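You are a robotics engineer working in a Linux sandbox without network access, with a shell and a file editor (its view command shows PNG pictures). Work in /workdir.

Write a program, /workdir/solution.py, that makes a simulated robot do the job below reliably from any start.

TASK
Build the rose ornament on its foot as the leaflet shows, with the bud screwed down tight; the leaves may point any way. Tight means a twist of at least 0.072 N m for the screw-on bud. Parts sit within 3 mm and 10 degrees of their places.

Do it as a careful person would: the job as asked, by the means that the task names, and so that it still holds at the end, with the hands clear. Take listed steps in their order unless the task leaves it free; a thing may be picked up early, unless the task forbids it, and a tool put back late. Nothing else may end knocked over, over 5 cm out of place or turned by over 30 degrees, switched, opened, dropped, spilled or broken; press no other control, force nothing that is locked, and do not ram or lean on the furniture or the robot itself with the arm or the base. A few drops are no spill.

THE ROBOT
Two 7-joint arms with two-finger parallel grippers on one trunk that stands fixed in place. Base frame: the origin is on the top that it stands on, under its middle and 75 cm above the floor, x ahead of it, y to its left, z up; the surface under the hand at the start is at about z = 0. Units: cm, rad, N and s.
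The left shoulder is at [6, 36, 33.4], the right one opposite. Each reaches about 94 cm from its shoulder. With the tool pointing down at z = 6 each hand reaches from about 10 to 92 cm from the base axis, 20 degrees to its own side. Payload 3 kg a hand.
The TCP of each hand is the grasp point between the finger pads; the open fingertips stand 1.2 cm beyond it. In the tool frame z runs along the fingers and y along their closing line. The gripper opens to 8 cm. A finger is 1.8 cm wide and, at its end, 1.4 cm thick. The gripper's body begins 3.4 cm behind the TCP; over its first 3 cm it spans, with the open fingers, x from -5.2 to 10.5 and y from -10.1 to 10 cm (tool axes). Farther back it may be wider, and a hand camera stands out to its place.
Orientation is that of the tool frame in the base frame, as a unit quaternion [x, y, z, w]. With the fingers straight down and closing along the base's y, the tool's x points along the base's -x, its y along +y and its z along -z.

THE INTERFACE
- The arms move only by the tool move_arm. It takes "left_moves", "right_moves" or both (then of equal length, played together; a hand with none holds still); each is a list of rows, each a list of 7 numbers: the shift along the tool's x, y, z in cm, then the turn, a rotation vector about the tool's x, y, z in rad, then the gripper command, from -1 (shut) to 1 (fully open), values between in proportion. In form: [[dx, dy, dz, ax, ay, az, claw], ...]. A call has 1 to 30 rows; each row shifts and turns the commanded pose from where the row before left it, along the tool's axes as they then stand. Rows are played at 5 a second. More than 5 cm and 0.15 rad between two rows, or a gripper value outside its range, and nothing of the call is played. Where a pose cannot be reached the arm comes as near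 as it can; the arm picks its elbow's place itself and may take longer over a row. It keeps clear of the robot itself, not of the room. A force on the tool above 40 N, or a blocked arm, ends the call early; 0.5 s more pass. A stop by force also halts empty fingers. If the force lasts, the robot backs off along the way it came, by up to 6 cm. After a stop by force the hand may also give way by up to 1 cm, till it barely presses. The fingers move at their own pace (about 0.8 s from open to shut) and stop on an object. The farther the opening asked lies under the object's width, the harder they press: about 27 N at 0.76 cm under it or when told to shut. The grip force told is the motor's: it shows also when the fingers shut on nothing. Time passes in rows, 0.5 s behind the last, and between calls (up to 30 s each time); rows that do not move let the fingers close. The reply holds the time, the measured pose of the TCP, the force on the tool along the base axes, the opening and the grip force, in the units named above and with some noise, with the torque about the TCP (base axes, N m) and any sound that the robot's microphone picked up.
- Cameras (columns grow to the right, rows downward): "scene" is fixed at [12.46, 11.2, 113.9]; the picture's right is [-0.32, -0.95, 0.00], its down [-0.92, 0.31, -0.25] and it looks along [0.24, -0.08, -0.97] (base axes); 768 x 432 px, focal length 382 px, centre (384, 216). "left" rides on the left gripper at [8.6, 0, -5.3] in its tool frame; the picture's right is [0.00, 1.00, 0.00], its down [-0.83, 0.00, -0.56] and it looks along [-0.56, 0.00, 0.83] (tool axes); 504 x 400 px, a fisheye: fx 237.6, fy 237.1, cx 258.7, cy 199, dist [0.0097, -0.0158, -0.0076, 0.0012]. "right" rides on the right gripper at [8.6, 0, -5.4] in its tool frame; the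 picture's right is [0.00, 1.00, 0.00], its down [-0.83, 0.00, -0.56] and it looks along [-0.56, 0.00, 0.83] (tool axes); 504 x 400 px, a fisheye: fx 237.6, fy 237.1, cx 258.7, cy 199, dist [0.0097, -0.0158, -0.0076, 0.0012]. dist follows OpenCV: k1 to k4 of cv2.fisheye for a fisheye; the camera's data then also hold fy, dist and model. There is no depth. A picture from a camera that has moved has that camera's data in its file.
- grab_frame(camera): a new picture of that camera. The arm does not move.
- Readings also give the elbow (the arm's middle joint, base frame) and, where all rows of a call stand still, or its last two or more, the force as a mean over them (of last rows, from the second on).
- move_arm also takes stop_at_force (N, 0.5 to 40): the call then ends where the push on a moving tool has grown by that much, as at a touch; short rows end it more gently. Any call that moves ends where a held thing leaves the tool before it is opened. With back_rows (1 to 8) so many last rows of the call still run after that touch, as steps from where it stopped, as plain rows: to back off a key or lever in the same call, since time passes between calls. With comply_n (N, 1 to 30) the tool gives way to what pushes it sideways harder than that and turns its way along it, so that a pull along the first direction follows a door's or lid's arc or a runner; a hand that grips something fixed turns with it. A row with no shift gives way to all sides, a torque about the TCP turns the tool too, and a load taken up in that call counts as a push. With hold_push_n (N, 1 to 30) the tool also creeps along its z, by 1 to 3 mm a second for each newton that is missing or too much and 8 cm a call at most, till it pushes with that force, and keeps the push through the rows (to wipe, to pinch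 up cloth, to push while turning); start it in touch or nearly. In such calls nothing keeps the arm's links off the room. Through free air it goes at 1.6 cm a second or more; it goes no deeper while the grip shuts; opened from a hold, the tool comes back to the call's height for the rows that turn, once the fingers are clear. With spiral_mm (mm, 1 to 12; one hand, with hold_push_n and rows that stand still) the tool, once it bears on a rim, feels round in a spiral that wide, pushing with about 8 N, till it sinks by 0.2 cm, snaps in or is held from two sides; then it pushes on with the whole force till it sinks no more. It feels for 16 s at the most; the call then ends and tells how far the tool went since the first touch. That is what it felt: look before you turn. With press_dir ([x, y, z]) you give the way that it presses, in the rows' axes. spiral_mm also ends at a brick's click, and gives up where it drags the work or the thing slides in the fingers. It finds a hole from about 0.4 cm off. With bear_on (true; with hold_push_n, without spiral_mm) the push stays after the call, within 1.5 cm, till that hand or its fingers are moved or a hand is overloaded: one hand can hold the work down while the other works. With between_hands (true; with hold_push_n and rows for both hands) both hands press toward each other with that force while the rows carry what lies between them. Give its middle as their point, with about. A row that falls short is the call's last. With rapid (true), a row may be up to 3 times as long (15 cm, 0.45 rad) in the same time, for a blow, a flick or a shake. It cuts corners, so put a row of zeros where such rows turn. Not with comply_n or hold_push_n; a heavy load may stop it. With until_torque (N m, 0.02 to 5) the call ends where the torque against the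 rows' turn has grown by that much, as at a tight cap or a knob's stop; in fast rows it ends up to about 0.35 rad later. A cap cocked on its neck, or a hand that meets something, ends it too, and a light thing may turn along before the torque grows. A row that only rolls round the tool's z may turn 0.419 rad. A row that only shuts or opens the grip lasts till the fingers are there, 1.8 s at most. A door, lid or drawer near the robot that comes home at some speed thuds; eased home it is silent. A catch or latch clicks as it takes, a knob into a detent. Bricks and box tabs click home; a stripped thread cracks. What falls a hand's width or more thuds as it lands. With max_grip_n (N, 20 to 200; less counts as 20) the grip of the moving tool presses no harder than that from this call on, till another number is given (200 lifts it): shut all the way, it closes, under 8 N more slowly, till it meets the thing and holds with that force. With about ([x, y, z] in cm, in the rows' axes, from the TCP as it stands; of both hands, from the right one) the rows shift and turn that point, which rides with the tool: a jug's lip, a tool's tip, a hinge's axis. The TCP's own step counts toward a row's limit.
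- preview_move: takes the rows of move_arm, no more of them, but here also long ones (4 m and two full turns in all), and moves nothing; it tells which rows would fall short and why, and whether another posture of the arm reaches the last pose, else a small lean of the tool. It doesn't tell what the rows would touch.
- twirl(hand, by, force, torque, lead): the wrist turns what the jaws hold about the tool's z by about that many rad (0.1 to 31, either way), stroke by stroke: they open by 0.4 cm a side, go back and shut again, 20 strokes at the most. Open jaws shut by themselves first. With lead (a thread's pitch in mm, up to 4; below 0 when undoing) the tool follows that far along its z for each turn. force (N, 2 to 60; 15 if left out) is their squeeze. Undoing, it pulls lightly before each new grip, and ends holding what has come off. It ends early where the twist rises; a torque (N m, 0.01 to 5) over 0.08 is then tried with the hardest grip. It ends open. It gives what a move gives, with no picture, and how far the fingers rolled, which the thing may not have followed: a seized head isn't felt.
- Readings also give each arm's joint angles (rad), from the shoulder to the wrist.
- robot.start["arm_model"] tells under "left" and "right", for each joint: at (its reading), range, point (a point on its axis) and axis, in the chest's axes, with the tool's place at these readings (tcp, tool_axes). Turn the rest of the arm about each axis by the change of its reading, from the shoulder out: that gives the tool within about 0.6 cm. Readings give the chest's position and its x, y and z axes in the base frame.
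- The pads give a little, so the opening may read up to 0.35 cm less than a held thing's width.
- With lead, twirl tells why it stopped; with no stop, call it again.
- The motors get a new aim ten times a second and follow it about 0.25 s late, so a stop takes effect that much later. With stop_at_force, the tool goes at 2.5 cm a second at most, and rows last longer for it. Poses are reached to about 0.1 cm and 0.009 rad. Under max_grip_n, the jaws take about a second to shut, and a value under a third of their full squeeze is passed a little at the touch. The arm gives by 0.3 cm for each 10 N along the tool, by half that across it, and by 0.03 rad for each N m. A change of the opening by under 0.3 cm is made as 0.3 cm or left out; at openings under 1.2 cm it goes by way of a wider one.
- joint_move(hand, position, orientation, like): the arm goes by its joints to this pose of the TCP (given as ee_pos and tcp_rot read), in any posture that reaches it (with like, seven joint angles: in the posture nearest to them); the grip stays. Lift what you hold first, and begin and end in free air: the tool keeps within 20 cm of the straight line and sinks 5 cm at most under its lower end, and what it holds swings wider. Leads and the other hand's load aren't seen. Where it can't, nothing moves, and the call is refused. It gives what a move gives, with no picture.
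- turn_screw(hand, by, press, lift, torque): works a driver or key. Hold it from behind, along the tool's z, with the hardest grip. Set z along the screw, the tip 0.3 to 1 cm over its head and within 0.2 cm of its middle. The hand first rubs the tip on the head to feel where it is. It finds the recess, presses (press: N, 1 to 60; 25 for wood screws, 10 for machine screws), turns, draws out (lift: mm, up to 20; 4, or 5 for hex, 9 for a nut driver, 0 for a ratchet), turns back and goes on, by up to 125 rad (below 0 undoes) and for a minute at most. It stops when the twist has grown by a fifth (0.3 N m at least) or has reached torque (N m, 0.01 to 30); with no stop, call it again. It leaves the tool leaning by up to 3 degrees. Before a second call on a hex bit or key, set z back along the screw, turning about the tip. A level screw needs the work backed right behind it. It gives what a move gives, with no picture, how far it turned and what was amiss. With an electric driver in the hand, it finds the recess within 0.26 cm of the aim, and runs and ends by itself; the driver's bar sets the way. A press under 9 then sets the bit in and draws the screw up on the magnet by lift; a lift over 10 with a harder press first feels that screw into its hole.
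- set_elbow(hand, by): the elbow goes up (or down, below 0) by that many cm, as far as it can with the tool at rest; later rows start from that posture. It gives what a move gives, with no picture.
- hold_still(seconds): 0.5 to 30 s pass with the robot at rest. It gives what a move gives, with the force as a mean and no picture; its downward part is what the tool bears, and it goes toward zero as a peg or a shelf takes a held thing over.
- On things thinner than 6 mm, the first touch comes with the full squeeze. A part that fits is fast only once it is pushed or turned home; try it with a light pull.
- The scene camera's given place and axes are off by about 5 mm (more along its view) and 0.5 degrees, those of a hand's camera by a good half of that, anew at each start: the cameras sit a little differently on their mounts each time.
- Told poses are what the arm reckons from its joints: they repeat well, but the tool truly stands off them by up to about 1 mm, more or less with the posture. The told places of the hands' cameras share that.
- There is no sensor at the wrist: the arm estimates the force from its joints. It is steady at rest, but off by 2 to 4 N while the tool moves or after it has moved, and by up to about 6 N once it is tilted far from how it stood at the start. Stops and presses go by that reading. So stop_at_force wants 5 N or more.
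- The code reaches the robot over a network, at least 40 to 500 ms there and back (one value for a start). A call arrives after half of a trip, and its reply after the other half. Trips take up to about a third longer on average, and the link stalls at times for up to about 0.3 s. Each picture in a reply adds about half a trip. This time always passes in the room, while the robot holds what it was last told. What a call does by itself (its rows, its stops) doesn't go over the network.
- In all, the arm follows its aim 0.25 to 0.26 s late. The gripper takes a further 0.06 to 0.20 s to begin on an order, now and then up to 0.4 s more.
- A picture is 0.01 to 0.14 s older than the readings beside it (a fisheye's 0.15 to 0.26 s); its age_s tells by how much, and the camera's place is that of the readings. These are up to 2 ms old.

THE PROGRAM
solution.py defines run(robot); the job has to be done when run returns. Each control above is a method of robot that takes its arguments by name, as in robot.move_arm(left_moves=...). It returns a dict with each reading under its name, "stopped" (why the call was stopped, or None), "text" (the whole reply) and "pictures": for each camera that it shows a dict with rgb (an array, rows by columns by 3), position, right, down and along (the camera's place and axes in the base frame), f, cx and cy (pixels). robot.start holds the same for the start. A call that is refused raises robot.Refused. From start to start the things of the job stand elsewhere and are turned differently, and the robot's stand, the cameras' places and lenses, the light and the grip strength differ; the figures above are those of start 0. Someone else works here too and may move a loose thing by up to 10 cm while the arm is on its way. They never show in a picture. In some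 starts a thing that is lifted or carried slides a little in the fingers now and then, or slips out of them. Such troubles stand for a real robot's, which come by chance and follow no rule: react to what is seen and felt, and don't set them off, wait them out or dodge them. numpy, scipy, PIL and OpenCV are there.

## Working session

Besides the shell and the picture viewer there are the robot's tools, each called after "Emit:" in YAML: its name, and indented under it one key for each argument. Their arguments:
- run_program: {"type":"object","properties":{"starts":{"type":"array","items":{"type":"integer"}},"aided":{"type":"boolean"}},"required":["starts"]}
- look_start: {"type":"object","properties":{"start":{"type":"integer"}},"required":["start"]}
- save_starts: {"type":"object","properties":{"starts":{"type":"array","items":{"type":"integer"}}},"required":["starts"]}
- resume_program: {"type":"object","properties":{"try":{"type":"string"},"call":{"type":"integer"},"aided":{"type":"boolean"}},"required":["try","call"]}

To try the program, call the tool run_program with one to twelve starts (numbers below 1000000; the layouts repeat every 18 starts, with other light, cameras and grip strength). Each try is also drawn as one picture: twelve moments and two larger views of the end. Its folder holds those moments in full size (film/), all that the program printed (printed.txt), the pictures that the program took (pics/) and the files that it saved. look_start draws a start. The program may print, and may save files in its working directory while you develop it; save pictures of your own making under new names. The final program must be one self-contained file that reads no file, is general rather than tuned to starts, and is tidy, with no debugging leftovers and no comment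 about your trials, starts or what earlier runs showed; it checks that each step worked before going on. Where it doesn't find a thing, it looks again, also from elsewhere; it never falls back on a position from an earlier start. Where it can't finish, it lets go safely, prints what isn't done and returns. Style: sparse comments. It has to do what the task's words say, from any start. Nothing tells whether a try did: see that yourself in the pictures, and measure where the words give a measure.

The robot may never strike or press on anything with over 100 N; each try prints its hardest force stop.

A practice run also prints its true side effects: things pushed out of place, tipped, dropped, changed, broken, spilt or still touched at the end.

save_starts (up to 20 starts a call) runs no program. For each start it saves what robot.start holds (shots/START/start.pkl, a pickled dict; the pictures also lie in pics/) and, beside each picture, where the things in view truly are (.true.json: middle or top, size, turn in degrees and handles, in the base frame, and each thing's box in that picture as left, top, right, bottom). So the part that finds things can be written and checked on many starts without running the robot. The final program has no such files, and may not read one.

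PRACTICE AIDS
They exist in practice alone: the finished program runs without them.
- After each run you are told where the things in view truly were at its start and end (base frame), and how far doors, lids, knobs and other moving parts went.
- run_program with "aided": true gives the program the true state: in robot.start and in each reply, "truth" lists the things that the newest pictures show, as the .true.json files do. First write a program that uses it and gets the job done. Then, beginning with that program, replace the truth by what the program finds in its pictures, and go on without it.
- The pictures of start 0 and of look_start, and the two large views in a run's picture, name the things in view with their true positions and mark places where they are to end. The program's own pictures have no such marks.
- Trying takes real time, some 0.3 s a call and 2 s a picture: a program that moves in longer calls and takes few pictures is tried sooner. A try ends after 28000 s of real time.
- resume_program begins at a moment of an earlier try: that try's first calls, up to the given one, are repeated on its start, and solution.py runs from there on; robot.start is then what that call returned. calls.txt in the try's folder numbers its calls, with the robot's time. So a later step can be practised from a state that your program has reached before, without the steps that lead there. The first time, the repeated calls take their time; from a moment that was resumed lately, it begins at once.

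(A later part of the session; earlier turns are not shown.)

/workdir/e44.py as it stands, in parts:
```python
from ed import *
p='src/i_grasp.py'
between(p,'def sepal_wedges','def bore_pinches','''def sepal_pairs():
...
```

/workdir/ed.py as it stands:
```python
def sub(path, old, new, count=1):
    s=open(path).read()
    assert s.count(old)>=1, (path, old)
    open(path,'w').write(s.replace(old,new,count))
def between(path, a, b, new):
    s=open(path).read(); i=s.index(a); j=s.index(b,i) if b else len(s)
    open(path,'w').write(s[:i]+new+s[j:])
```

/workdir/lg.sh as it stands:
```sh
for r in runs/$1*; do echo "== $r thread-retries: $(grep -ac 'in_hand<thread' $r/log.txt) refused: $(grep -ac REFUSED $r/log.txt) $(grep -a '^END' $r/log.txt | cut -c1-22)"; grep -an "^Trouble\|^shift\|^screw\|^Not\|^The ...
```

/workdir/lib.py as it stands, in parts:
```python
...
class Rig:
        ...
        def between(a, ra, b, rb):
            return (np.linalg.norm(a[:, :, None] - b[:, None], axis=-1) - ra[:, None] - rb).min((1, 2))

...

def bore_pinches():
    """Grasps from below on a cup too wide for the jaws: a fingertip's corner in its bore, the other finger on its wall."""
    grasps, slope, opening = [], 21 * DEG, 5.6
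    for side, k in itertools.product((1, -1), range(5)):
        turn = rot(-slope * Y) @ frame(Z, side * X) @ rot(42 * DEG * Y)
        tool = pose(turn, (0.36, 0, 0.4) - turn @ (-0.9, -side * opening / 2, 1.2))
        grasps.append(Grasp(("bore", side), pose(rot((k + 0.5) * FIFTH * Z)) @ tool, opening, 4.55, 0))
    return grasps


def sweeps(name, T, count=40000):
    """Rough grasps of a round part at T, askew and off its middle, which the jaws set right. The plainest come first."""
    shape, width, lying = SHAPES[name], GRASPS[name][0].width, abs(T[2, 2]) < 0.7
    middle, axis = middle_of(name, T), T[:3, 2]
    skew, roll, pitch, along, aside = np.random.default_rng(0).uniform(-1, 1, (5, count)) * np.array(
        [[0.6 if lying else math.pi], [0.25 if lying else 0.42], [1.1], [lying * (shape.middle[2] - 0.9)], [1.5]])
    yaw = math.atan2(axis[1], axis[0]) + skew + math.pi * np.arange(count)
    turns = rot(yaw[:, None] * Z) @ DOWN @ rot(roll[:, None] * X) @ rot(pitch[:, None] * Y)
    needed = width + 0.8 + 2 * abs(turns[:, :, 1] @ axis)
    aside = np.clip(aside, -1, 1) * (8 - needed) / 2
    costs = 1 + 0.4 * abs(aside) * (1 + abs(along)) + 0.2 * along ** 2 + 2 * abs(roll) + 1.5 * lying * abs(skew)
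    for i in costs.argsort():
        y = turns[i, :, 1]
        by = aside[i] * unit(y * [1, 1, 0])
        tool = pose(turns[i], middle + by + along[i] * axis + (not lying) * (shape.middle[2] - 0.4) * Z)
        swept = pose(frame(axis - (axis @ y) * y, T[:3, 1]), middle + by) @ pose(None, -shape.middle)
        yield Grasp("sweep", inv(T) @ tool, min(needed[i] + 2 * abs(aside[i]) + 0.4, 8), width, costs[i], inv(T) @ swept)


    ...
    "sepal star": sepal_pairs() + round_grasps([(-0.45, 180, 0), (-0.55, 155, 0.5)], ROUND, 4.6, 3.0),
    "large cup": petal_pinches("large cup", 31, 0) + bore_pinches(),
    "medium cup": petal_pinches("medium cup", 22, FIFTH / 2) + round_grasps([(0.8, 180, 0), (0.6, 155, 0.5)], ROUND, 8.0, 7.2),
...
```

```bash
cd /workdir && tail -n +301 src/k_job.py; cat x_dev.py; cat t21.py
```

```text
        return pick, self.in_hand(pick.hand, name, G, rig.look(pick.hand))

    def in_hand(self, hand, name, G, view):
        """How the part now sits in the hand."""
        score, T = between_fingers(SHAPES[name], view.tool @ inv(G), view)
        if score < 0.55:
            raise Trouble("the %s does not sit in the hand as it should" % name)
        return inv(T) @ view.tool

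    def let_go(self, hand, opening=None):
        self.rig.jaws(hand, opening or self.held[hand].opening)
        self.held[hand] = self.rig.load[hand] = None

    def set_down(self, hand, goal):
        """Lowers what is held to where the tool's goal has it rest, lets go and draws back."""
        self.way_out[hand] = [self.rig.tool(hand)]
        self.go(hand, shifted(goal, 2.5 * Z), step=1.5)
        self.feel(hand, goal)
        tool = self.rig.tool(hand)
        self.way_out[hand] = [backed(tool, NEAR), at_height(backed(tool, NEAR), 16)]
        self.let_go(hand)
        self.leave(hand)
        return tool

    def drag(self, name, T):
        """Draws or pushes a part that can't be gripped out of its corner, with a fingertip."""
        rig, (hand, touch, posture, lift) = self.rig, self.plan_drag(name, T)
        tool, by, standing = T @ touch.tool, touch.kind, abs(T[2, 2]) > 0.7
        self.failed.append(tool)
        rig.use(hand)
        rig.travel(hand, posture)
        rig.jaws(hand, 8)
        self.way_out[hand] = [shifted(tool, 3 * Z), rig.tool(hand)]
        if self.feel(hand, shifted(tool, 3 * Z), 0.5) > 0.5 or self.feel(hand, shifted(tool, -0.8 * standing * Z), 0.2) > 1.5:
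            raise Trouble("the fingertip does not get to the %s" % name)
        tool = rig.tool(hand)
        rig.line(hand, shifted(tool, by), step=0.4, stop_at_force=15)
        self.way_out[hand] = [shifted(rig.tool(hand), 3 * Z), shifted(rig.tool(hand), lift)]
        self.table.loose[name] = [(0, shifted(T, (rig.tool(hand) - tool)[:3, 3] * [1, 1, 0]))]
        self.table.refresh()
        self.leave(hand)

    def shift(self, name, T):
        """Lays the part down elsewhere."""
        if not (plan := self.plan_shift(name, T)):
            return self.drag(name, T)
        pick, q, rest = plan
        G = self.take(name, T, pick, either_way=True)
        self.rig.travel(pick.hand, q)
        G = self.in_hand(pick.hand, name, G, self.rig.look(pick.hand))
        self.table.loose[name] = [(0, self.set_down(pick.hand, rest @ G) @ inv(G))]
        self.table.refresh()

    def put_on(self, name, pick, G):
        """Threads the held part on the stem and lets it go."""
        rig, table, hand = self.rig, self.table, pick.hand
        cost, q, seat, lowest = self.plan_place(hand, name, G, self.placings(name, G, pick.grasp.opening))
        if not np.isfinite(cost):
            raise Trouble("the %s can't be put on as it is held" % name)
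        turn = inv(table.foot) @ seat
        rig.travel(hand, q)
        view = rig.look(hand)
        G = self.in_hand(hand, name, G, view)
        table.track_foot(view, [(SHAPES[name], view.tool @ inv(G))])
        above, ready = self.over(table.foot @ turn, G)
        self.way_out[hand] = [above, ready]
        self.go(hand, above, step=1.5)
        self.put[name] = at_height(turn, SEAT[name])
        self.thread(hand, name, turn, G, lowest)
        out = backed(rig.tool(hand), 4.0 * (pick.grasp.width < 1))
        self.way_out[hand] = [out, at_height(out, max(ready[2, 3], table.top() + 10))]
        self.let_go(hand, 1.4 if name in WALLS else None)
        self.leave(hand)

    def thread(self, hand, name, turn, G, lowest):
        """Lowers the part on the stem, feeling for the stem's end and then for its flats."""
        rig, table = self.rig, self.table
        at_top = [pose(None, aside) for aside in (spiral(0.1, 30) if name == "bud" else spiral(0.2, 12))]
        at_shoulder = [pose(None, aside) for aside in spiral(0.055, 36)]
        if SHAPES[name].fold == 5:
            at_shoulder = [pose(None, aside) for aside in spiral(0.1, 20)]
            at_shoulder[8:8] = [pose(rot(sign * angle * DEG * Z)) for angle in (7, 14, 21, 28, 35) for sign in (1, -1)]
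        through = STEM_TOP - 0.25 if name == "bud" else max(lowest + 0.25, SHOULDER - 0.8)
        foot = centre = table.foot
        start, deepest = STEM_TOP + 0.4, (np.inf, foot)
        while True:
            self.go(hand, at_height(foot @ turn, start) @ G, step=0.5)
            self.feel(hand, at_height(foot @ turn, lowest) @ G, 0.25)
            reached = (rig.tool(hand) @ inv(G))[2, 3]
            if reached < through:
                table.foot = foot
                return
            on_top = reached > STEM_TOP - 0.25
            if not on_top and start > STEM_TOP:
                centre, start = foot, SHOULDER + 0.9
            deepest = min(deepest, (reached, pose(centre[:3, :3], foot[:3, 3])), key=first)
            tries = at_top if on_top else at_shoulder
            if not tries:
                raise Trouble("the %s does not go on the stem" % name)
            change = tries.pop(0)
            foot = (centre if change[:3, 3].any() else deepest[1]) @ change
            self.go(hand, at_height(rig.tool(hand) @ inv(G), max(start, reached + 0.3)) @ G, step=0.5)
            G = self.in_hand(hand, name, G, rig.look(hand))

    def add(self, name):
        table = self.table
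        if name in self.put:
            elsewhere = dict(table.loose)
            if table.on_stem(name, table.foot @ self.put[name]):
                return
            table.loose = elsewhere | table.loose
        T = table.inspect(name)
        pick = self.plan_pick(name, T)[1]
        if pick:
            G = self.take(name, T, pick)
        elif T[2, 2] < -0.5 and (picks := self.pickings(name, T, plain_grasps(name))):
            pick = picks[0][1]
            pick, G = self.hand_over(name, pick.hand, self.take(name, T, pick))
        else:
            return table.survey() if table.surveyed != set(table.loose) else self.shift(name, T)
        self.put_on(name, pick, G)
        if not table.on_stem(name, table.foot @ self.put[name]):
            raise Trouble("the %s is not in its place" % name)

    def screw(self):
        """Screws the bud down from above, then tightens it while pressing the foot to the table."""
        rig, table = self.rig, self.table
        grip = table.on_axis(table.built["bud"][2, 3] + 5.0)
        tools = np.array([pose(rot(yaw * DEG * Z) @ DOWN, grip) for yaw in range(0, 360, 20)])
        options = []
        for hand in HANDS:
            q, found = rig.arms[hand].postures(backed(tools, 6))
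            middle = (rig.arms[hand].low[6] + rig.arms[hand].high[6]) / 2
            cost = np.where(found, rig.effort(hand, q) + 0.5 * (q[:, 6] - middle) ** 2, np.inf)
            options += [(c, hand, posture, tool) for c, posture, tool in zip(cost, q, tools)]
        cost, hand, q, tool = min(options, key=first)
        if not np.isfinite(cost):
            raise Trouble("no hand gets over the bud")
        rig.use(hand)
        rig.travel(hand, q)
        rig.jaws(hand, 5)
        table.track_foot(rig.look(hand))
        tool[:2, 3] = table.foot[:2, 3]
        self.go(hand, backed(tool, 4))
        self.way_out[hand] = [backed(tool, 8)]
        if self.feel(hand, tool) > 0.4:
            raise Trouble("the fingers can't get round the bud")
        for _ in range(7):
            rig.reading = rig.robot.twirl(hand=hand, by=14, force=15, torque=0.06, lead=1.4)
            if rig.reading["stopped"]:
                break
        self.way_out[hand] = [backed(rig.tool(hand), 8)]
        rig.jaws(hand, 4.8)
        rig.roll(hand, q[6])
        tool = pose(frame(-Z, rig.tool(hand)[:3, 1]), table.on_axis(SEAT["bud"] + 5.1))
        self.way_out[hand] = [backed(tool, 8)]
        tight = self.tighten(hand, tool)
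        self.leave(hand)
        del table.built["bud"]
        if not (table.on_stem("bud", table.foot @ self.put["bud"]) and table.built["bud"][2, 3] < SEAT["bud"] + 0.25 and tight):
            raise Trouble("the bud is not screwed down")
        self.tight = True

    def tighten(self, hand, tool):
        """True once a fresh grip meets the full twist as soon as it turns."""
        rig, tight = self.rig, False
        for _ in range(12):
            self.go(hand, tool, step=1.0)
            if abs(rig.jaws(hand, 0, max_grip_n=45) - 3.0) < 0.5:
                rig.play(hand, [[0] * 6 + [-1]] * 8, hold_push_n=12)
                rig.play(hand, [[0, 0, 0, 0, 0, 0.04, -1]] * 30, hold_push_n=12, until_torque=0.2)
                tight = "torque" in (rig.reading["stopped"] or "") and gap(rig.tool(hand), tool)[1] < 0.18
            rig.jaws(hand, 4.8)
            if tight:
                break
        return tight

    def recover(self):
        """Puts back what is held and takes the hands out of the work."""
        rig = self.rig
        for hand in HANDS:
            if self.held[hand] and (rig.opening(hand) < 0.12 or rig.load[hand] is None):
                self.let_go(hand)
            self.leave(hand)
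        for hand, hold in self.held.items():
            if hold:
                rig.use(hand)
                hover = at_height(hold.origin, max(16, hold.origin[2, 3] + 9))
                if max(gap(at_height(rig.tool(hand), hover[2, 3]), hover)) > 0.5:
                    rig.travel(hand, rig.arms[hand].postures([hover])[0][0])
                self.set_down(hand, hold.origin)

    def step(self, name):
        """The next thing to do, with the named part next in turn."""
        bud = self.table.loose.get("bud")
        hemmed = bud and np.linalg.norm(self.table.from_stem("bud", bud[0][1])) < HEMMED
        if name is None:
            self.screw()
        elif name != "bud" and hemmed and self.early_shifts < 3:
            self.early_shifts += 1
            self.shift("bud", self.table.inspect("bud"))
        else:
            self.add(name)

    def run(self):
        rig, table = self.rig, self.table
        for hand in HANDS:
            rig.line(hand, at_height(rig.tool(hand), 42))
        steps, known = Counter(), False
        while not self.tight:
            name = next((name for name in SEAT if name not in table.built), None)
            steps[name] += 1
            if steps[name] > 10:
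                return self.give_up()
            try:
                if not known:
                    self.recover()
                    table.survey()
                    known = True
                self.step(name)
            except Trouble as trouble:
                print("Trouble:", trouble)
                known = False
        self.withdraw()
        print("The rose is built and its bud is tight.")

    def withdraw(self):
        for hand in HANDS:
            with suppress(Trouble):
                self.rig.use(hand)

    def give_up(self):
        with suppress(Trouble):
            self.recover()
        for hand in filter(self.held.get, HANDS):
            self.feel(hand, at_height(self.rig.tool(hand), 1.5), 0.5)
            self.let_go(hand)
            self.rig.line(hand, shifted(self.rig.tool(hand), 12 * Z))
        self.withdraw()
        missing = [name for name in SEAT if name not in self.table.built]
        print("Not done: " + "".join("the %s is not on the stem, " % name for name in missing) + "the bud is not tight.")


def run(robot):
    Job(robot).run()


# ---- development harness (not part of the solution) ----
import sys, time, pickle, traceback
np.set_printoptions(precision=2, suppress=True, linewidth=220)
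TRUE = {'ornament foot':'foot','long stem sleeve':'long sleeve','leaf collar':'leaf collar','short stem sleeve':'short sleeve','sepal star':'sepal star','large petal cup':'large cup','medium petal cup':'medium cup','small petal cup':'small cup','screw-on bud':'bud'}
DEV = dict(views=[], truth={}, fits=[], clock=0)
_run = run
def _callers(n=2, skip=2):
    f = sys._getframe(skip); out = []
    while f and len(out) < n:
        if not f.f_code.co_name.startswith(('<', '_')): out.append(f.f_code.co_name)
        f = f.f_back
    return '<'.join(out)
def _name(shape): return next(n for n, s in SHAPES.items() if s is shape)
def _err(name, T):
    t = DEV['truth'].get(name)
    if t is None: return ''
    sh = SHAPES[name]; c = middle_of(name, T)
    if name == 'foot': c = T[:3, 3] + 8.7 * Z
    c0 = np.array(t['centre'], float)
    if sh.fold == 5:
        R = rot(t['yaw'] * DEG * Z); p = apply(T, sh.points) @ R; c = R @ ((p.min(0) + p.max(0)) / 2) if t['tilt'] < 3 else c
    s = 'err %s tilt %.0f/%s' % (c - c0, math.degrees(angle_between(T[:3, 2], Z)), t['tilt'])
    if sh.fold == 5 or name == 'foot': s += ' dyaw %.0f' % wrap(math.degrees(math.atan2(T[1, 0], T[0, 0])) - t['yaw'] - 18, 72)
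    return s
def _wrap_fit(fn, score_first):
    def g(shape, T, views, *a, **k):
        r = fn(shape, T, views, *a, **k)
        U, sc = r[::-1] if score_first else r
        who = _callers(3)
        if not who.startswith('judged') and 'find<' not in who and not who.endswith('find'):
            name = _name(shape)
            ids = [next((i for i, v in enumerate(DEV['views']) if v['view'] is w), -1) for w in views]
            DEV['fits'].append((who, name, U, ids, sc))
            d = gap(T, U)
            print('   fit#%d %s %s v%s %.2f moved %.2f/%.1f %s' % (len(DEV['fits']) - 1, who.rsplit('<', 1)[0], name, ids, sc, d[0], math.degrees(d[1]), _err(name, U)))
        return r
    return g
fit = _wrap_fit(fit, False); settle = _wrap_fit(settle, True)
class Spy:
    def __init__(s, robot): s._r = robot; s.start = robot.start; s.Refused = robot.Refused; s.n = 0
    def __getattr__(s, k):
        f = getattr(s._r, k)
        def g(**a):
            s.n += 1
            try: r = f(**a)
            except s.Refused as e:
                print('  REFUSED', k, _callers(4), e, a.get('hand'), np.array(a.get('like', 0)), np.array(a.get('position', 0))); raise
            DEV['clock'] = r.get('clock', 0); DEV['calls'] = s.n
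            if k == 'grab_frame' or r.get('truth'):
                for t in r.get('truth') or []:
                    if t['name'] in TRUE: DEV['truth'][TRUE[t['name']]] = t
            h = s.h = a.get('hand') or ('left' if 'left_moves' in a else 'right' if 'right_moves' in a else getattr(s, 'h', 'left'))
            extra = [l for l in r['text'].split('\n') if l.startswith(('sound', 'heard', 'fingers')) or 'sound' in l or 'thud' in l]
            if r.get('stopped') or extra or _callers(1) in ('tighten',) or 'drag' in _callers(4) or 'hand_over' in _callers(6) or (k == 'move_arm' and 'max_grip_n' in a) or 'until_torque' in a:
                print('  call %d %s %s %s F%s M%s w%s %s %s' % (s.n, k, _callers(4), np.array(r.get(h + '_ee_pos', 0)), r.get(h + '_wrist_force'), r.get(h + '_moment'), r.get(h + '_grip_width'), (r.get('stopped') or '')[:110], extra))
            return r
        return g
_look = Rig.look
def look(self, hand):
    v = _look(self, hand); DEV['views'].append(dict(view=v, hand=hand, who=_callers(3), truth=dict(DEV['truth'])))
    for d in DEV['views'][:-16]: d['view'].smooth = d['view']._masks = None
    return v
Rig.look = look
def _trace(cls, name, show=lambda r: ''):
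    f = getattr(cls, name)
    def g(self, *a, **k):
        print('%s %s  t=%.0f call %s cpu %.0f' % (name, [x for x in a if isinstance(x, str)], DEV['clock'], DEV.get('calls'), time.process_time()))
        r = f(self, *a, **k)
        if show(r): print('  ->', show(r))
        return r
    g.__name__ = '_' + name; g.__code__ = g.__code__.replace(co_name='_g')
    setattr(cls, name, g)
_trace(Job, 'add'); _trace(Job, 'shift'); _trace(Job, 'plan_shift', lambda p: p and '%s %s rest %s axis %s' % (p[0].hand, p[0].grasp.kind, p[2][:3, 3], p[2][:3, 2])); _trace(Job, 'screw'); _trace(Job, 'recover'); _trace(Table, 'survey')
_trace(Job, 'thread'); _trace(Job, 'plan_handover', lambda p: 'q %s taker %s %s' % (p[0], p[1].grasp.kind, p[1].posture)); _trace(Job, 'plan_drag', lambda p: '%s by %s lift %s q %s' % (p.hand, p.grasp.kind, p.lift, p.posture))
_take = Job.take
def take(self, name, T, p, **k):
    print('take %s: %s kind %s sweep %.1f/%.2f lift %s q %s' % (name, p.hand, p.grasp.kind, *gap(p.grasp.sweep, np.eye(4)), p.lift, p.posture)); return _take(self, name, T, p, **k)
take.__code__ = take.__code__.replace(co_name='_t'); Job.take = take
_recover = Job.recover
DEV['states'] = []
def _rec(self):
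    DEV['states'].append(pickle.dumps(dict(table={k: v for k, v in self.table.__dict__.items() if k != 'rig'}, reading={k: v for k, v in self.rig.reading.items() if k.startswith(HANDS)}, failed=self.failed, put=self.put, held={h: x and tuple(x) for h, x in self.held.items()}, load=self.rig.load, camera=self.rig.camera, tint=self.rig.table_tint, calls=DEV.get('calls'))))
    if len(DEV['states']) > MAXT + 1: raise RuntimeError('too many troubles')
    return _recover(self)
Job.recover = _rec
MAXT = 7
def run(robot):
    sys.stdout = open('log.txt', 'w', buffering=1)
    try:
        _run(Spy(robot))
    except Exception:
        traceback.print_exc(file=sys.stdout)
    print('END t=%.0f cpu %.0f' % (DEV['clock'], time.process_time()), {n: (t['centre'], t['yaw'], t['tilt'], t['foot_top_z'][0]) for n, t in DEV['truth'].items()})
    V = [dict(d, view={k: x for k, x in d['view'].__dict__.items() if k not in ('smooth', '_masks')}) for d in DEV['views']]
    pickle.dump((V, DEV['fits']), open('dev.pkl', 'wb')); pickle.dump(DEV['states'], open('states.pkl', 'wb'))
from rb import *
from t_plan import *
from multiprocessing import Pool
ref=state('026_start55',2).table.clutter
ref=ref[(ref[:,1]<-44)|(ref[:,0]>43)]
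def poses(T):
    out={}
    for n,t in T.items():
        if n not in TRUE or TRUE[n]=='foot': continue
        name=TRUE[n]; sh=SHAPES[name]; c=np.array(t['centre'],float)
        if t['tilt']<8: out[name]=pose(rot((t['yaw']+18*(sh.fold==5))*DEG*Z),[c[0],c[1],t['foot_top_z'][0]])
        elif t['tilt']>75 and sh.fold==0: out[name]=lying(name,c,(t['yaw']-90)*DEG)
        else: out[name]=pose(rot((t['yaw']+18*(sh.fold==5))*DEG*Z),[c[0],c[1],0.9]); t['odd']=1
    return out
def one(s):
    job,T=world(s,'long sleeve'); t=job.table; t.clutter=ref
    t.loose={n:[(0,P)] for n,P in poses(T).items()}; t.refresh(); out='%d lamp %s:'%(s,T.get('nail lamp',{}).get('centre'))
    names=list(SEAT)
    if np.linalg.norm(t.from_stem('bud',t.loose['bud'][0][1]))<HEMMED: names=['bud']+names[:-1]
    for n in names:
        if n not in t.loose: out+=' %s unseen'%n; continue
        W=t.loose[n][0][1]; P=job.pickings(n,W,plain_grasps(n))
        if not P or P[0][0]>3: out+=' | %s %s'%(n,'%.1f(%d) %s %s'%(P[0][0],len(P),P[0][1].hand,P[0][1].grasp.kind) if P else 'NONE')
        if (not P or P[0][0]>4) and SHAPES[n].fold==0:
            t0=time.time(); P=job.pickings(n,W,sweeps(n,W),80)
            if P: out+=' sweep %.1f(%d) %s z %s op %.1f %.0fs'%(P[0][0],len(P),P[0][1].hand,(W@P[0][1].grasp.tool)[:3,2],P[0][1].grasp.opening,time.time()-t0)
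        if not P:
            t0=time.time()
            try: p=job.plan_drag(n,t.loose[n][0][1]); W=t.loose[n][0][1]@p.grasp.tool; out+=' drag %s by %s z %s y %s lift %s %.0fs'%(p.hand,p.grasp.kind,W[:3,2],W[:3,1],p.lift,time.time()-t0)
            except Trouble as e: out+=' '+str(e)
        del t.loose[n]; t.refresh()
    return out
if __name__=='__main__':
    with Pool(2) as P:
        for r in P.imap(one,[int(a) for a in sys.argv[1:]] or range(18)): print(r)
```

```bash
cd /workdir && export OMP_NUM_THREADS=1 && python3 - <<'E'
from ed import *
between('src/i_grasp.py','def bore_pinches():','def sweeps(','')
sub('src/i_grasp.py',' + bore_pinches()','')
E
grep -n "bore_pinches\|^def sweeps" src/*; ./mk.sh; cat lib.py x_dev.py > solution.py; time python3 t21.py
```

```text
src/i_grasp.py:86:def sweeps(name, T, count=40000):
0 lamp None:
1 lamp [24.9, -56.4, 5.0]: | leaf collar 4.0(2) right (2.0, 45) | short sleeve NONE drag left by [4.5  7.79 0.  ] z [-0.5  -0.72 -0.48] y [ 0.1 -0.6  0.8] lift [ 8.34  3.38 10.1 ] 42s
2 lamp None:
3 lamp None:
4 lamp None:
5 lamp None: | long sleeve 4.5(1) left (3.85, 58) sweep 4.1(40) left z [-0.75 -0.45 -0.48] op 8.0 32s
6 lamp None: | leaf collar 3.8(3) left (2.1, 25)
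7 lamp None: | long sleeve 3.6(6) right (3.95, -39)
8 lamp None:
9 lamp None:
10 lamp None: sepal star unseen | bud NONE sweep 6.0(81) left z [-0.21 -0.43 -0.88] op 8.0 19s
11 lamp None:
12 lamp None:
13 lamp None: | short sleeve 7.2(2) right (2.4, 58) sweep 6.3(90) left z [-0.13 -0.29 -0.95] op 8.0 22s sepal star unseen
14 lamp None:
15 lamp None: | short sleeve 6.9(1) left (1.9, 25) sweep 4.8(73) left z [-0.34 -0.3  -0.89] op 5.7 18s | bud 4.9(6) left (3.2, -90) sweep 2.8(83) left z [ 0.43 -0.3  -0.85] op 4.9 3s
16 lamp None:
17 lamp None: | bud NONE sweep 3.1(112) right z [-0.43 -0.65 -0.63] op 5.5 7s
real	3m16.887s
user	6m20.891s
sys	0m0.598s
```

Emit:
run_program:
  starts: [94,110,111,113,115,109]
  aided: true

```text
start 94: the program ran to its end; ended at 1008 s after 462 calls; force stops 0; side effects: none; picture: runs/040_start94/film.png
truly, at the start (base frame, cm): ornament foot middle [29.3, 1.2, 8.7], turned -164.0 degrees; long stem sleeve middle [24.0, 40.9, 2.9], turned 23.0 degrees; leaf collar middle [21.9, -16.0, 1.9], turned 110.0 degrees; short stem sleeve middle [39.1, -23.8, 1.1], turned 81.0 degrees; sepal star middle [22.4, 19.2, 1.7], turned -85.0 degrees; large petal cup middle [34.8, 38.4, 3.2], turned -154.0 degrees; medium petal cup middle [31.2, -31.8, 3.1], turned -162.0 degrees; small petal cup middle [35.5, 19.4, 2.9], turned 116.0 degrees; screw-on bud middle [34.1, -14.3, 2.5], turned 114.0 degrees; glue nozzle middle [48.0, -34.5, 16.9], turned to 120.0 degrees (shut 0.0, open 120.0); glue bottle collar middle [48.0, -34.5, 15.0], turned -128.0 degrees; glue bottle middle [48.0, -34.5, 7.8], turned -128.0 degrees; leaflet middle [66.8, 18.0, 13.3], turned -90.0 degrees; flattened three-petal cone middle [50.9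, 18.6, 1.2], its own corners [[50.1, 20.8, 0.1], [47.4, 15.8, 0.0], [56.0, 14.2, 0.5], [50.5, 20.8, 0.3]], 62% lying open; wide three-petal cone middle [43.2, 9.7, 1.8], its own corners [[39.7, 13.0, 1.6], [40.5, 5.7, 0.9], [42.3, 5.7, 3.0], [45.8, 10.3, 0.3]], 49% lying open; bird house ornament middle [50.9, -60.7, 13.8], turned -144.0 degrees
truly, at the end (base frame, cm): ornament foot middle [29.3, 1.3, 8.7], turned -174.0 degrees; long stem sleeve middle [29.3, 1.3, 4.8], turned 32.0 degrees; leaf collar middle [29.3, 1.4, 7.8], turned -172.0 degrees; short stem sleeve middle [29.3, 1.3, 9.8], turned -125.0 degrees; sepal star middle [29.1, 1.0, 11.9], turned -30.0 degrees; large petal cup middle [29.4, 1.5, 15.0], turned -30.0 degrees; medium petal cup middle [29.2, 1.2, 16.1], turned -30.0 degrees; small petal cup middle [29.2, 1.3, 17.1], turned 42.0 degrees; screw-on bud middle [29.3, 1.3, 19.4], turned -51.0 degrees
truly, parts that move: glue nozzle turns from 0 (shut) to 120 (open) degrees: 120 at the start, 120 to 120 on the way, 120 at the end; thirty second key slides from 0 (shut) to 2 (open) mm: -0 at the start, -0 to -0 on the way, -0 at the end; sixty second key slides from 0 (shut) to 2 (open) mm: -0 at the start, -0 to -0 on the way, -0 at the end

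start 110: the program ran to its end; ended at 997 s after 441 calls; force stops 0; side effects: none; picture: runs/040_start110/film.png
truly, at the start (base frame, cm): ornament foot middle [21.6, 0.0, 8.7], turned -44.0 degrees; long stem sleeve middle [23.8, 32.7, 2.9], turned 138.0 degrees; leaf collar middle [25.6, -20.4, 1.9], turned 2.0 degrees; short stem sleeve middle [25.1, -29.6, 2.2], turned -90.0 degrees; sepal star middle [19.8, 15.6, 1.7], turned 131.0 degrees; large petal cup middle [35.2, 37.0, 3.2], turned -22.0 degrees; medium petal cup middle [35.4, -37.4, 3.1], turned -163.0 degrees; small petal cup middle [38.3, 20.7, 2.4], turned -105.0 degrees; screw-on bud middle [27.2, -12.5, 2.0], turned 42.0 degrees; glue nozzle middle [48.0, -34.5, 16.9], turned to 120.0 degrees (shut 0.0, open 120.0); glue bottle collar middle [48.0, -34.5, 15.0], turned -128.0 degrees; bird house ornament middle [50.9, -60.7, 13.8], turned -144.0 degrees; oval sign middle [50.0, -59.5, 9.1], turned -144.0 degrees; glue bottle middle [48.0, -34.5, 7.8], turned -128.0 degrees; leaflet middle [66.8, 18.0, 13.3], turned -90.0 degrees; orange middle [64.7, -52.6, 10.6], turned -41.0 degrees
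truly, at the end (base frame, cm): ornament foot middle [21.7, 0.0, 8.7], turned -43.0 degrees; long stem sleeve middle [21.6, 0.0, 4.8], turned 172.0 degrees; leaf collar middle [21.7, 0.0, 7.8], turned 35.0 degrees; short stem sleeve middle [21.7, 0.0, 9.8], turned -122.0 degrees; sepal star middle [21.7, 0.4, 11.9], turned 173.0 degrees; large petal cup middle [21.6, -0.2, 15.0], turned 175.0 degrees; medium petal cup middle [21.8, -0.2, 16.1], turned 29.0 degrees; small petal cup middle [21.6, 0.1, 17.1], turned -43.0 degrees; screw-on bud middle [21.7, 0.0, 19.4], turned 77.0 degrees
truly, parts that move: glue nozzle turns from 0 (shut) to 120 (open) degrees: 120 at the start, 120 to 120 on the way, 120 at the end; thirty second key slides from 0 (shut) to 2 (open) mm: -0 at the start, -0 to -0 on the way, -0 at the end; sixty second key slides from 0 (shut) to 2 (open) mm: -0 at the start, -0 to -0 on the way, -0 at the end

start 111: the program ran to its end; ended at 1178 s after 578 calls; force stops 0; side effects: none; picture: runs/040_start111/film.png
truly, at the start (base frame, cm): ornament foot middle [21.9, 1.0, 8.7], turned -95.0 degrees; long stem sleeve middle [35.6, 28.8, 2.9], turned 136.0 degrees; leaf collar middle [36.4, -11.0, 1.4], turned 20.0 degrees; short stem sleeve middle [27.4, -29.4, 2.2], turned -84.0 degrees; sepal star middle [22.5, 18.9, 1.7], turned -80.0 degrees; large petal cup middle [25.5, 39.5, 3.2], turned 7.0 degrees; medium petal cup middle [38.6, -29.1, 2.6], turned 86.0 degrees; small petal cup middle [31.9, 17.8, 2.9], turned 67.0 degrees; screw-on bud middle [19.0, -27.6, 2.5], turned -14.0 degrees; glue nozzle middle [48.0, -34.5, 16.9], turned to 120.0 degrees (shut 0.0, open 120.0); glue bottle collar middle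 [48.0, -34.5, 15.0], turned -128.0 degrees; bird house ornament middle [50.9, -60.7, 13.8], turned -144.0 degrees; oval sign middle [50.0, -59.5, 9.1], turned -144.0 degrees; orange middle [64.7, -52.6, 10.6], turned -41.0 degrees; glue bottle middle [48.0, -34.5, 7.8], turned -128.0 degrees; orange middle [67.4, -59.1, 16.4], turned -90.0 degrees
truly, at the end (base frame, cm): ornament foot middle [30.0, 0.0, 8.7], turned -112.0 degrees; long stem sleeve middle [30.0, 0.0, 4.8], turned 36.0 degrees; leaf collar middle [30.0, 0.1, 7.8], turned -77.0 degrees; large petal cup middle [30.2, 0.2, 15.0], turned -41.0 degrees; medium petal cup middle [29.9, 0.0, 16.1], turned -113.0 degrees; small petal cup middle [30.0, -0.1, 17.1], turned 104.0 degrees; screw-on bud middle [30.0, 0.0, 19.4], turned -72.0 degrees
truly, parts that move: glue nozzle turns from 0 (shut) to 120 (open) degrees: 120 at the start, 120 to 120 on the way, 120 at the end; thirty second key slides from 0 (shut) to 2 (open) mm: -0 at the start, -0 to -0 on the way, -0 at the end; sixty second key slides from 0 (shut) to 2 (open) mm: -0 at the start, -0 to -0 on the way, -0 at the end

start 113: the program ran to its end; ended at 1102 s after 475 calls; force stops 0; side effects: none; picture: runs/040_start113/film.png
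truly, at the start (base frame, cm): ornament foot middle [25.4, -0.6, 8.7], turned 10.0 degrees; long stem sleeve middle [18.1, 38.9, 2.9], turned -67.0 degrees; leaf collar middle [18.0, -22.2, 1.9], turned 8.0 degrees; short stem sleeve middle [21.4, -33.1, 2.2], turned 31.0 degrees; sepal star middle [35.5, 22.8, 1.7], turned 108.0 degrees; large petal cup middle [32.9, 37.7, 3.2], turned -71.0 degrees; medium petal cup middle [34.9, -33.2, 3.1], turned -147.0 degrees; small petal cup middle [35.1, 11.9, 2.4], turned 101.0 degrees; screw-on bud middle [32.3, -10.4, 1.6], turned 126.0 degrees; glue nozzle middle [48.0, -34.5, 16.9], turned to 120.0 degrees (shut 0.0, open 120.0); glue bottle collar middle [48.0, -34.5, 15.0], turned -128.0 degrees; glue bottle middle [48.0, -34.5, 7.8], turned -128.0 degrees; leaflet middle [66.8, 18.0, 13.3], turned -90.0 degrees; bird house ornament middle [50.9, -60.7, 13.8], turned -144.0 degrees; orange middle [64.7, -52.6, 10.6], turned -41.0 degrees; oval sign middle [50.0, -59.5, 9.1], turned -144.0 degrees
truly, at the end (base frame, cm): ornament foot middle [25.3, -0.7, 8.7], turned 11.0 degrees; long stem sleeve middle [25.3, -0.6, 4.8], turned -151.0 degrees; leaf collar middle [25.3, -0.7, 7.8], turned 49.0 degrees; short stem sleeve middle [25.3, -0.7, 9.8], turned -62.0 degrees; sepal star middle [25.1, -0.4, 11.9], turned -134.0 degrees; large petal cup middle [25.5, -0.5, 15.0], turned -59.0 degrees; medium petal cup middle [25.4, -0.8, 16.1], turned 10.0 degrees; small petal cup middle [25.3, -0.7, 17.1], turned 83.0 degrees; screw-on bud middle [25.3, -0.7, 19.4], turned -48.0 degrees
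truly, parts that move: glue nozzle turns from 0 (shut) to 120 (open) degrees: 120 at the start, 120 to 120 on the way, 120 at the end; thirty second key slides from 0 (shut) to 2 (open) mm: -0 at the start, -0 to -0 on the way, -0 at the end; sixty second key slides from 0 (shut) to 2 (open) mm: -0 at the start, -0 to -0 on the way, -0 at the end

start 115: the program ran to its end; ended at 1104 s after 471 calls; force stops 0; side effects: none; picture: runs/040_start115/film.png
truly, at the start (base frame, cm): ornament foot middle [29.2, -0.4, 8.7], turned -89.0 degrees; long stem sleeve middle [19.1, 36.6, 2.9], turned 30.0 degrees; leaf collar middle [21.9, -13.9, 1.9], turned -51.0 degrees; short stem sleeve middle [39.7, -28.2, 1.1], turned -85.0 degrees; sepal star middle [24.4, 15.3, 1.7], turned 7.0 degrees; large petal cup middle [35.0, 36.9, 3.2], turned -170.0 degrees; medium petal cup middle [24.1, -37.9, 3.1], turned -17.0 degrees; small petal cup middle [21.4, 28.3, 2.9], turned 150.0 degrees; screw-on bud middle [45.9, -11.5, 1.6], turned -167.0 degrees; glue nozzle middle [48.0, -34.5, 16.9], turned to 120.0 degrees (shut 0.0, open 120.0); glue bottle collar middle [48.0, -34.5, 15.0], turned -128.0 degrees; glue bottle middle [48.0, -34.5, 7.8], turned -128.0 degrees; orange middle [64.6, -52.6, 10.6], turned -41.0 degrees; leaflet middle [66.8, 18.0, 13.3], turned -90.0 degrees; bird house ornament middle [50.9, -60.7, 13.8], turned -144.0 degrees; orange middle [67.4, -59.1, 16.4], turned -90.0 degrees
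truly, at the end (base frame, cm): ornament foot middle [29.2, -0.4, 8.7], turned -88.0 degrees; long stem sleeve middle [29.3, -0.4, 4.8], turned -35.0 degrees; leaf collar middle [29.2, -0.5, 7.8], turned -34.0 degrees; large petal cup middle [29.3, -0.6, 15.0], turned -161.0 degrees; medium petal cup middle [29.0, -0.4, 16.1], turned -89.0 degrees; small petal cup middle [29.3, -0.4, 17.1], turned -161.0 degrees; screw-on bud middle [29.2, -0.4, 19.4], turned 132.0 degrees
truly, parts that move: glue nozzle turns from 0 (shut) to 120 (open) degrees: 120 at the start, 120 to 120 on the way, 120 at the end; thirty second key slides from 0 (shut) to 2 (open) mm: -0 at the start, -0 to -0 on the way, -0 at the end; sixty second key slides from 0 (shut) to 2 (open) mm: -0 at the start, -0 to -0 on the way, -0 at the end

start 109: the program ran to its end; ended at 1232 s after 548 calls; force stops 0; side effects: none; picture: runs/040_start109/film.png
truly, at the start (base frame, cm): ornament foot middle [23.7, -1.8, 8.7], turned -3.0 degrees; long stem sleeve middle [19.1, 26.2, 2.9], turned -174.0 degrees; leaf collar middle [21.0, -31.9, 1.9], turned -81.0 degrees; short stem sleeve middle [18.9, -43.3, 2.2], turned -10.0 degrees; sepal star middle [21.1, 13.6, 1.7], turned -59.0 degrees; large petal cup middle [30.9, 34.0, 3.2], turned -125.0 degrees; medium petal cup middle [35.5, -36.1, 3.1], turned 170.0 degrees; small petal cup middle [33.4, 12.5, 2.9], turned 130.0 degrees; screw-on bud middle [27.3, -16.6, 2.5], turned -75.0 degrees; glue nozzle middle [48.0, -34.5, 16.9], turned to 120.0 degrees (shut 0.0, open 120.0); glue bottle collar middle [48.0, -34.5, 15.0], turned -128.0 degrees; bird house ornament middle [50.9, -60.7, 13.8], turned -144.0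 degrees; glue bottle middle [48.0, -34.5, 7.8], turned -128.0 degrees; oval sign middle [50.0, -59.5, 9.1], turned -144.0 degrees; orange middle [64.7, -52.6, 10.6], turned -41.0 degrees; orange middle [67.4, -59.1, 16.4], turned -90.0 degrees
truly, at the end (base frame, cm): ornament foot middle [23.6, -1.8, 8.7], turned -9.0 degrees; leaf collar middle [23.5, -1.9, 7.8], turned -91.0 degrees; large petal cup middle [23.4, -1.8, 15.0], turned 62.0 degrees; medium petal cup middle [23.7, -1.9, 16.1], turned 61.0 degrees; small petal cup middle [23.6, -1.9, 17.1], turned 133.0 degrees; screw-on bud middle [23.6, -1.8, 19.4], turned -32.0 degrees
truly, parts that move: glue nozzle turns from 0 (shut) to 120 (open) degrees: 120 at the start, 120 to 120 on the way, 120 at the end; thirty second key slides from 0 (shut) to 2 (open) mm: -0 at the start, -0 to -0 on the way, -0 at the end; sixty second key slides from 0 (shut) to 2 (open) mm: -0 at the start, -0 to -0 on the way, -0 at the end
```

```bash
cd /workdir && ./lg.sh 040
```

```text
== runs/040_start109 thread-retries: 0 refused: 0 END t=1232 cpu 205 {'f
7:shift ['bud']  t=0 call 53 cpu 23
55:shift ['short sleeve']  t=0 call 202 cpu 67
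143:shift ['bud']  t=0 call 454 cpu 163
164:screw []  t=0 call 521 cpu 204
176:The rose is built and its bud is tight.
== runs/040_start110 thread-retries: 0 refused: 0 END t=997 cpu 99 {'foo
7:shift ['bud']  t=0 call 53 cpu 22
117:screw []  t=0 call 413 cpu 98
130:The rose is built and its bud is tight.
== runs/040_start111 thread-retries: 0 refused: 0 END t=1178 cpu 139 {'f
11:  call 64 move_arm play<line<go<take [35.48 28.81 15.4 ] w0.0 stopped in row 6 (left hand): the held thing left the tool; the commanded p
12:Trouble: the left hand did not get there: stopped in row 6 (left hand): the held thing left the tool; the commanded pose is now the measu
150:Trouble: the leaf collar is not in its place
174:Trouble: the short sleeve has been moved
212:  call 359 joint_move swing<reach<travel<put_on [29.57 34.83 20.77] w0.0 stopped (right hand): the held thing left the tool; the command
213:Trouble: the right arm was stopped: stopped (right hand): the held thing left the tool; the commanded pose is now the measured one
284:screw []  t=0 call 550 cpu 137
297:The rose is built and its bud is tight.
== runs/040_start113 thread-retries: 0 refused: 0 END t=1102 cpu 127 {'f
8:shift ['bud']  t=0 call 52 cpu 22
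118:shift ['bud']  t=0 call 392 cpu 86
138:screw []  t=0 call 452 cpu 125
149:The rose is built and its bud is tight.
== runs/040_start115 thread-retries: 0 refused: 0 END t=1104 cpu 87 {'fo
36:Trouble: the short sleeve is not where it was seen
47:Trouble: the short sleeve has been moved
125:screw []  t=0 call 448 cpu 86
136:The rose is built and its bud is tight.
== runs/040_start94 thread-retries: 0 refused: 0 END t=1008 cpu 133 {'f
8:shift ['bud']  t=0 call 53 cpu 23
21:  call 108 move_arm play<jaws<let_go<put_on [29.56  1.21 14.38] w3.82  ['heard: thud']
121:shift ['bud']  t=0 call 379 cpu 91
141:screw []  t=0 call 440 cpu 131
151:The rose is built and its bud is tight.
```

View /workdir/runs/040_start94/film.png

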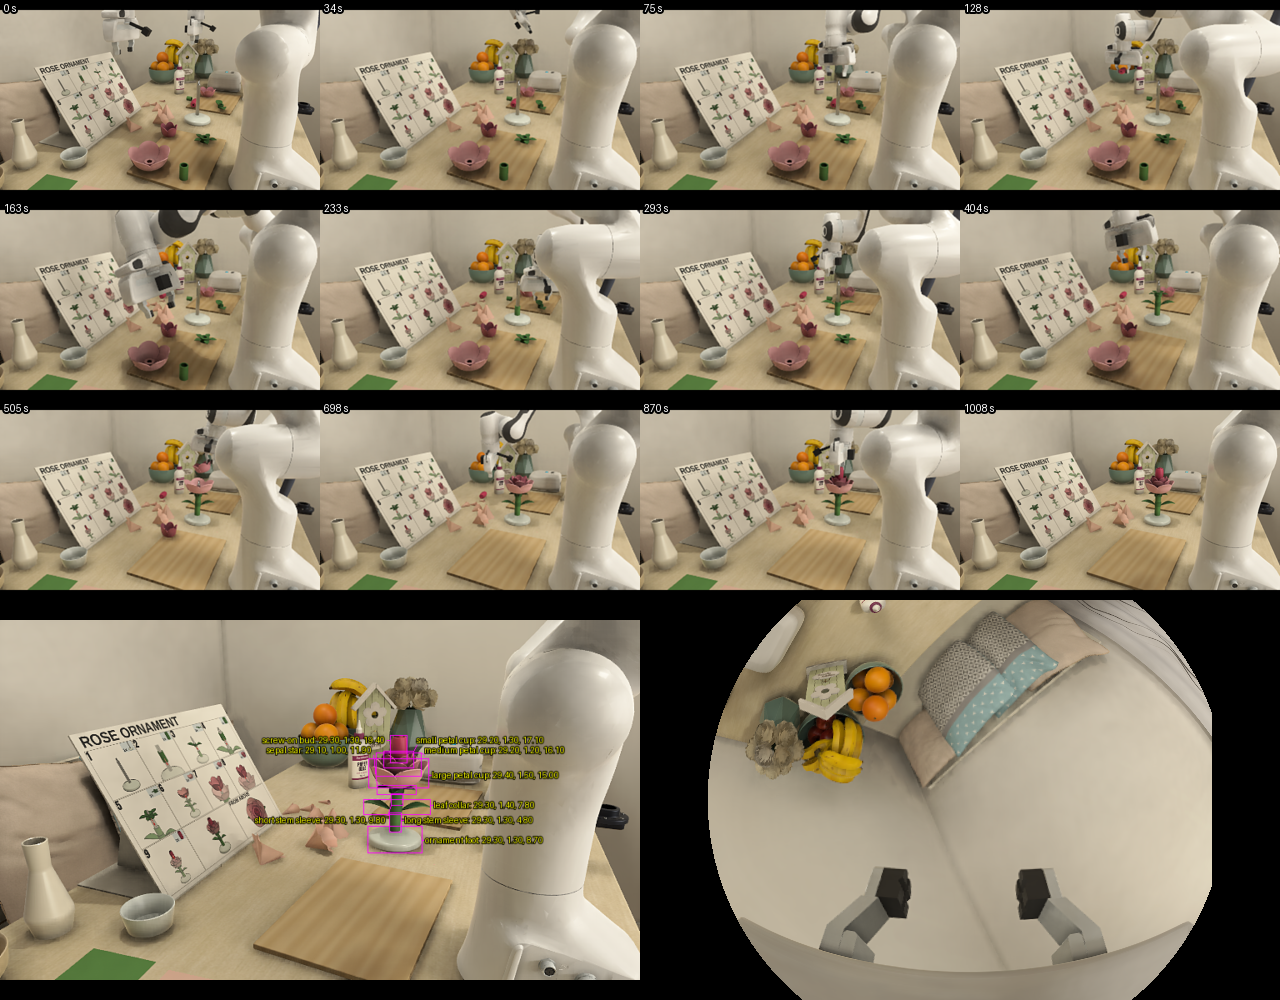

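```bash
cd /workdir && sed -n 1,60p runs/040_start115/log.txt | cut -c1-190
```

```text
recover []  t=3 call 2 cpu 1
survey []  t=3 call 2 cpu 1
   fit#0 fit_ornament<find_foot foot v[4, 0, 5, 1] 0.84 moved 0.27/0.0 err [-0.13 -0.05 -0.  ] tilt 0/0 dyaw -1
   fit#1 fit_ornament<measure_foot foot v[8, 9, 10] 0.83 moved 0.18/0.0 err [ 0.01  0.06 -0.  ] tilt 0/0 dyaw -1
   fit#2 fit_ornament<measure_foot foot v[8, 9, 10] 0.83 moved 0.00/0.0 err [ 0.    0.06 -0.  ] tilt 0/0 dyaw 0
add ['long sleeve']  t=0 call 42 cpu 16
   fit#3 best_rest<inspect long sleeve v[11, 12] 0.90 moved 0.37/8.8 err [-0.03  0.   -0.02] tilt 0/0
take long sleeve: left kind (3.85, 58) sweep 0.0/0.00 lift [ 5.26  7.31 10.1 ] q [-0.49  0.05  0.    2.58  0.06  1.52  0.04]
   fit#4 confirm<grip long sleeve v[13] 0.85 moved 0.02/0.0 err [-0.02  0.02 -0.02] tilt 0/0
  call 62 move_arm play<jaws<grip<take [19.08 36.6   4.71] F[3.2, -1.9, 2.5] M[0.38, 0.26, -0.31] w2.16  []
   fit#5 fit_ornament<foot_shift foot v[15] 0.83 moved 0.22/0.0 err [-0.21  0.12  0.  ] tilt 0/0 dyaw 0
thread ['left', 'long sleeve']  t=135 call 72 cpu 21
   fit#6 fit_ornament<foot_shift foot v[16] 0.83 moved 0.18/0.0 err [0.11 0.03 0.  ] tilt 0/0 dyaw 0
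   fit#7 on_stem<add long sleeve v[16] 0.85 moved 0.01/1.0 err [-0.16  0.08 -0.01] tilt 0/0
add ['leaf collar']  t=0 call 81 cpu 22
   fit#8 best_rest<inspect leaf collar v[17, 18] 0.94 moved 0.12/0.2 err [-0.05  0.03 -0.01] tilt 0/0
   fit#9 best_rest<inspect leaf collar v[17, 18] 0.55 moved 1.01/35.7 err [-0.11 -0.09  1.49] tilt 171/0
take leaf collar: left kind (1.5, 0) sweep 0.0/0.00 lift [ 8.99  0.44 10.1 ] q [ 1.11  0.26 -0.    2.21 -0.    0.67  0.22]
   fit#10 confirm<grip leaf collar v[19] 0.88 moved 0.06/0.2 err [-0.   -0.01 -0.01] tilt 0/0
  call 96 move_arm play<jaws<grip<take [ 21.92 -13.88   2.43] F[1.1, 1.3, 2.8] M[-0.08, 0.15, -0.11] w2.45  []
   fit#11 fit_ornament<foot_shift foot v[21] 0.83 moved 0.07/0.0 err [-0.12  0.05 -0.  ] tilt 0/0 dyaw 0
thread ['left', 'leaf collar']  t=205 call 104 cpu 27
   fit#12 fit_ornament<foot_shift foot v[22] 0.87 moved 0.13/0.0 err [ 0.04  0.12 -0.  ] tilt 0/0 dyaw 0
   fit#13 on_stem<add leaf collar v[22] 0.80 moved 0.09/4.7 err [-0.08  0.16  0.08] tilt 0/0
   fit#14 on_stem<add leaf collar v[22] 0.79 moved 0.09/24.2 err [-0.07  0.16  0.08] tilt 0/0
   fit#15 on_stem<add leaf collar v[22] 0.79 moved 0.09/14.9 err [-0.08  0.16  0.08] tilt 0/0
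   fit#16 on_stem<add leaf collar v[22] 0.12 moved 0.11/1.1 err [-0.08  0.17  0.1 ] tilt 0/0
   fit#17 on_stem<add leaf collar v[22] 0.11 moved 0.08/0.5 err [-0.08  0.17  0.07] tilt 0/0
   fit#18 on_stem<add leaf collar v[22] 0.19 moved 0.11/1.9 err [-0.08  0.17  0.1 ] tilt 0/0
add ['short sleeve']  t=0 call 111 cpu 28
   fit#19 best_rest<inspect short sleeve v[23, 24] 0.18 moved 0.32/9.6 err [-18.99  86.68   0.13] tilt 0/90
   fit#20 best_rest<inspect short sleeve v[23, 24] 0.23 moved 0.27/1.4 err [-18.79  87.04   0.04] tilt 90/90
   fit#21 best_rest<inspect short sleeve v[23, 24] 0.23 moved 0.37/0.4 err [-19.2   87.02   0.04] tilt 90/90
   fit#22 best_rest<inspect short sleeve v[23, 24] 0.26 moved 0.21/11.5 err [-18.87  86.82   0.04] tilt 90/90
   fit#23 best_rest<inspect short sleeve v[23, 24] 0.23 moved 0.11/7.9 err [-18.88  86.73   0.04] tilt 90/90
Trouble: the short sleeve is not where it was seen
recover []  t=0 call 122 cpu 29
survey []  t=0 call 122 cpu 29
   fit#24 fit_ornament<find_foot foot v[29, 25, 30, 26] 0.79 moved 0.12/0.0 err [-0.13 -0.04 -0.  ] tilt 0/0 dyaw 0
   fit#25 fit_ornament<find_foot foot v[29, 25, 30, 26] 0.79 moved 0.28/0.0 err [-0.12 -0.03 -0.  ] tilt 0/0 dyaw 0
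   fit#26 fit_ornament<measure_foot foot v[33, 34, 35] 0.77 moved 0.16/0.0 err [-0.    0.06 -0.  ] tilt 0/0 dyaw 0
   fit#27 fit_ornament<measure_foot foot v[33, 34, 35] 0.78 moved 0.00/0.0 err [-0.    0.06 -0.  ] tilt 0/0 dyaw 0
add ['short sleeve']  t=0 call 167 cpu 41
   fit#28 best_rest<inspect short sleeve v[36, 37] 0.70 moved 0.13/1.4 err [-0.13 -0.09  0.13] tilt 0/90
take short sleeve: left kind (1.9, -25) sweep 0.0/0.00 lift [ 0.  0. 11.] q [ 1.12  0.56 -0.03  1.9  -0.06  0.25  0.12]
   fit#29 confirm<grip short sleeve v[38] 0.32 moved 0.11/0.0 err [-0.22 -0.14  0.13] tilt 0/90
Trouble: the short sleeve has been moved
recover []  t=0 call 185 cpu 47
survey []  t=363 call 186 cpu 47
   fit#30 fit_ornament<find_foot foot v[42, 39, 43, 40] 0.80 moved 0.16/0.0 err [-0.11 -0.07  0.  ] tilt 0/0 dyaw 0
   fit#31 fit_ornament<find_foot foot v[42, 39, 43, 40] 0.81 moved 0.30/0.0 err [-0.1  -0.07  0.  ] tilt 0/0 dyaw 0
   fit#32 fit_ornament<measure_foot foot v[45, 46, 47] 0.75 moved 0.18/0.0 err [ 0.02  0.06 -0.  ] tilt 0/0 dyaw 0
   fit#33 fit_ornament<measure_foot foot v[45, 46, 47] 0.77 moved 0.01/0.0 err [ 0.02  0.06 -0.  ] tilt 0/0 dyaw 0
add ['short sleeve']  t=0 call 223 cpu 58
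   fit#34 best_rest<inspect short sleeve v[48, 49] 0.88 moved 0.04/0.5 err [-0.   -0.09  0.04] tilt 90/90
   fit#35 best_rest<inspect short sleeve v[48, 49] 0.86 moved 0.91/43.6 err [-0.   -0.09  0.04] tilt 90/90
   fit#36 best_rest<inspect short sleeve v[48, 49] 0.34 moved 0.60/11.2 err [-0.05  0.19  0.73] tilt 81/90
   fit#37 best_rest<inspect short sleeve v[48, 49] 0.84 moved 0.89/42.1 err [-0.   -0.06  0.04] tilt 90/90
   fit#38 best_rest<inspect short sleeve v[48, 49] 0.61 moved 0.34/0.7 err [-0.11 -0.09  0.13] tilt 0/90
take short sleeve: left kind (1.5, 70) sweep 0.0/0.00 lift [0.   0.   9.86] q [ 1.18  0.69 -0.02  1.57 -0.45  0.82  1.57]
```

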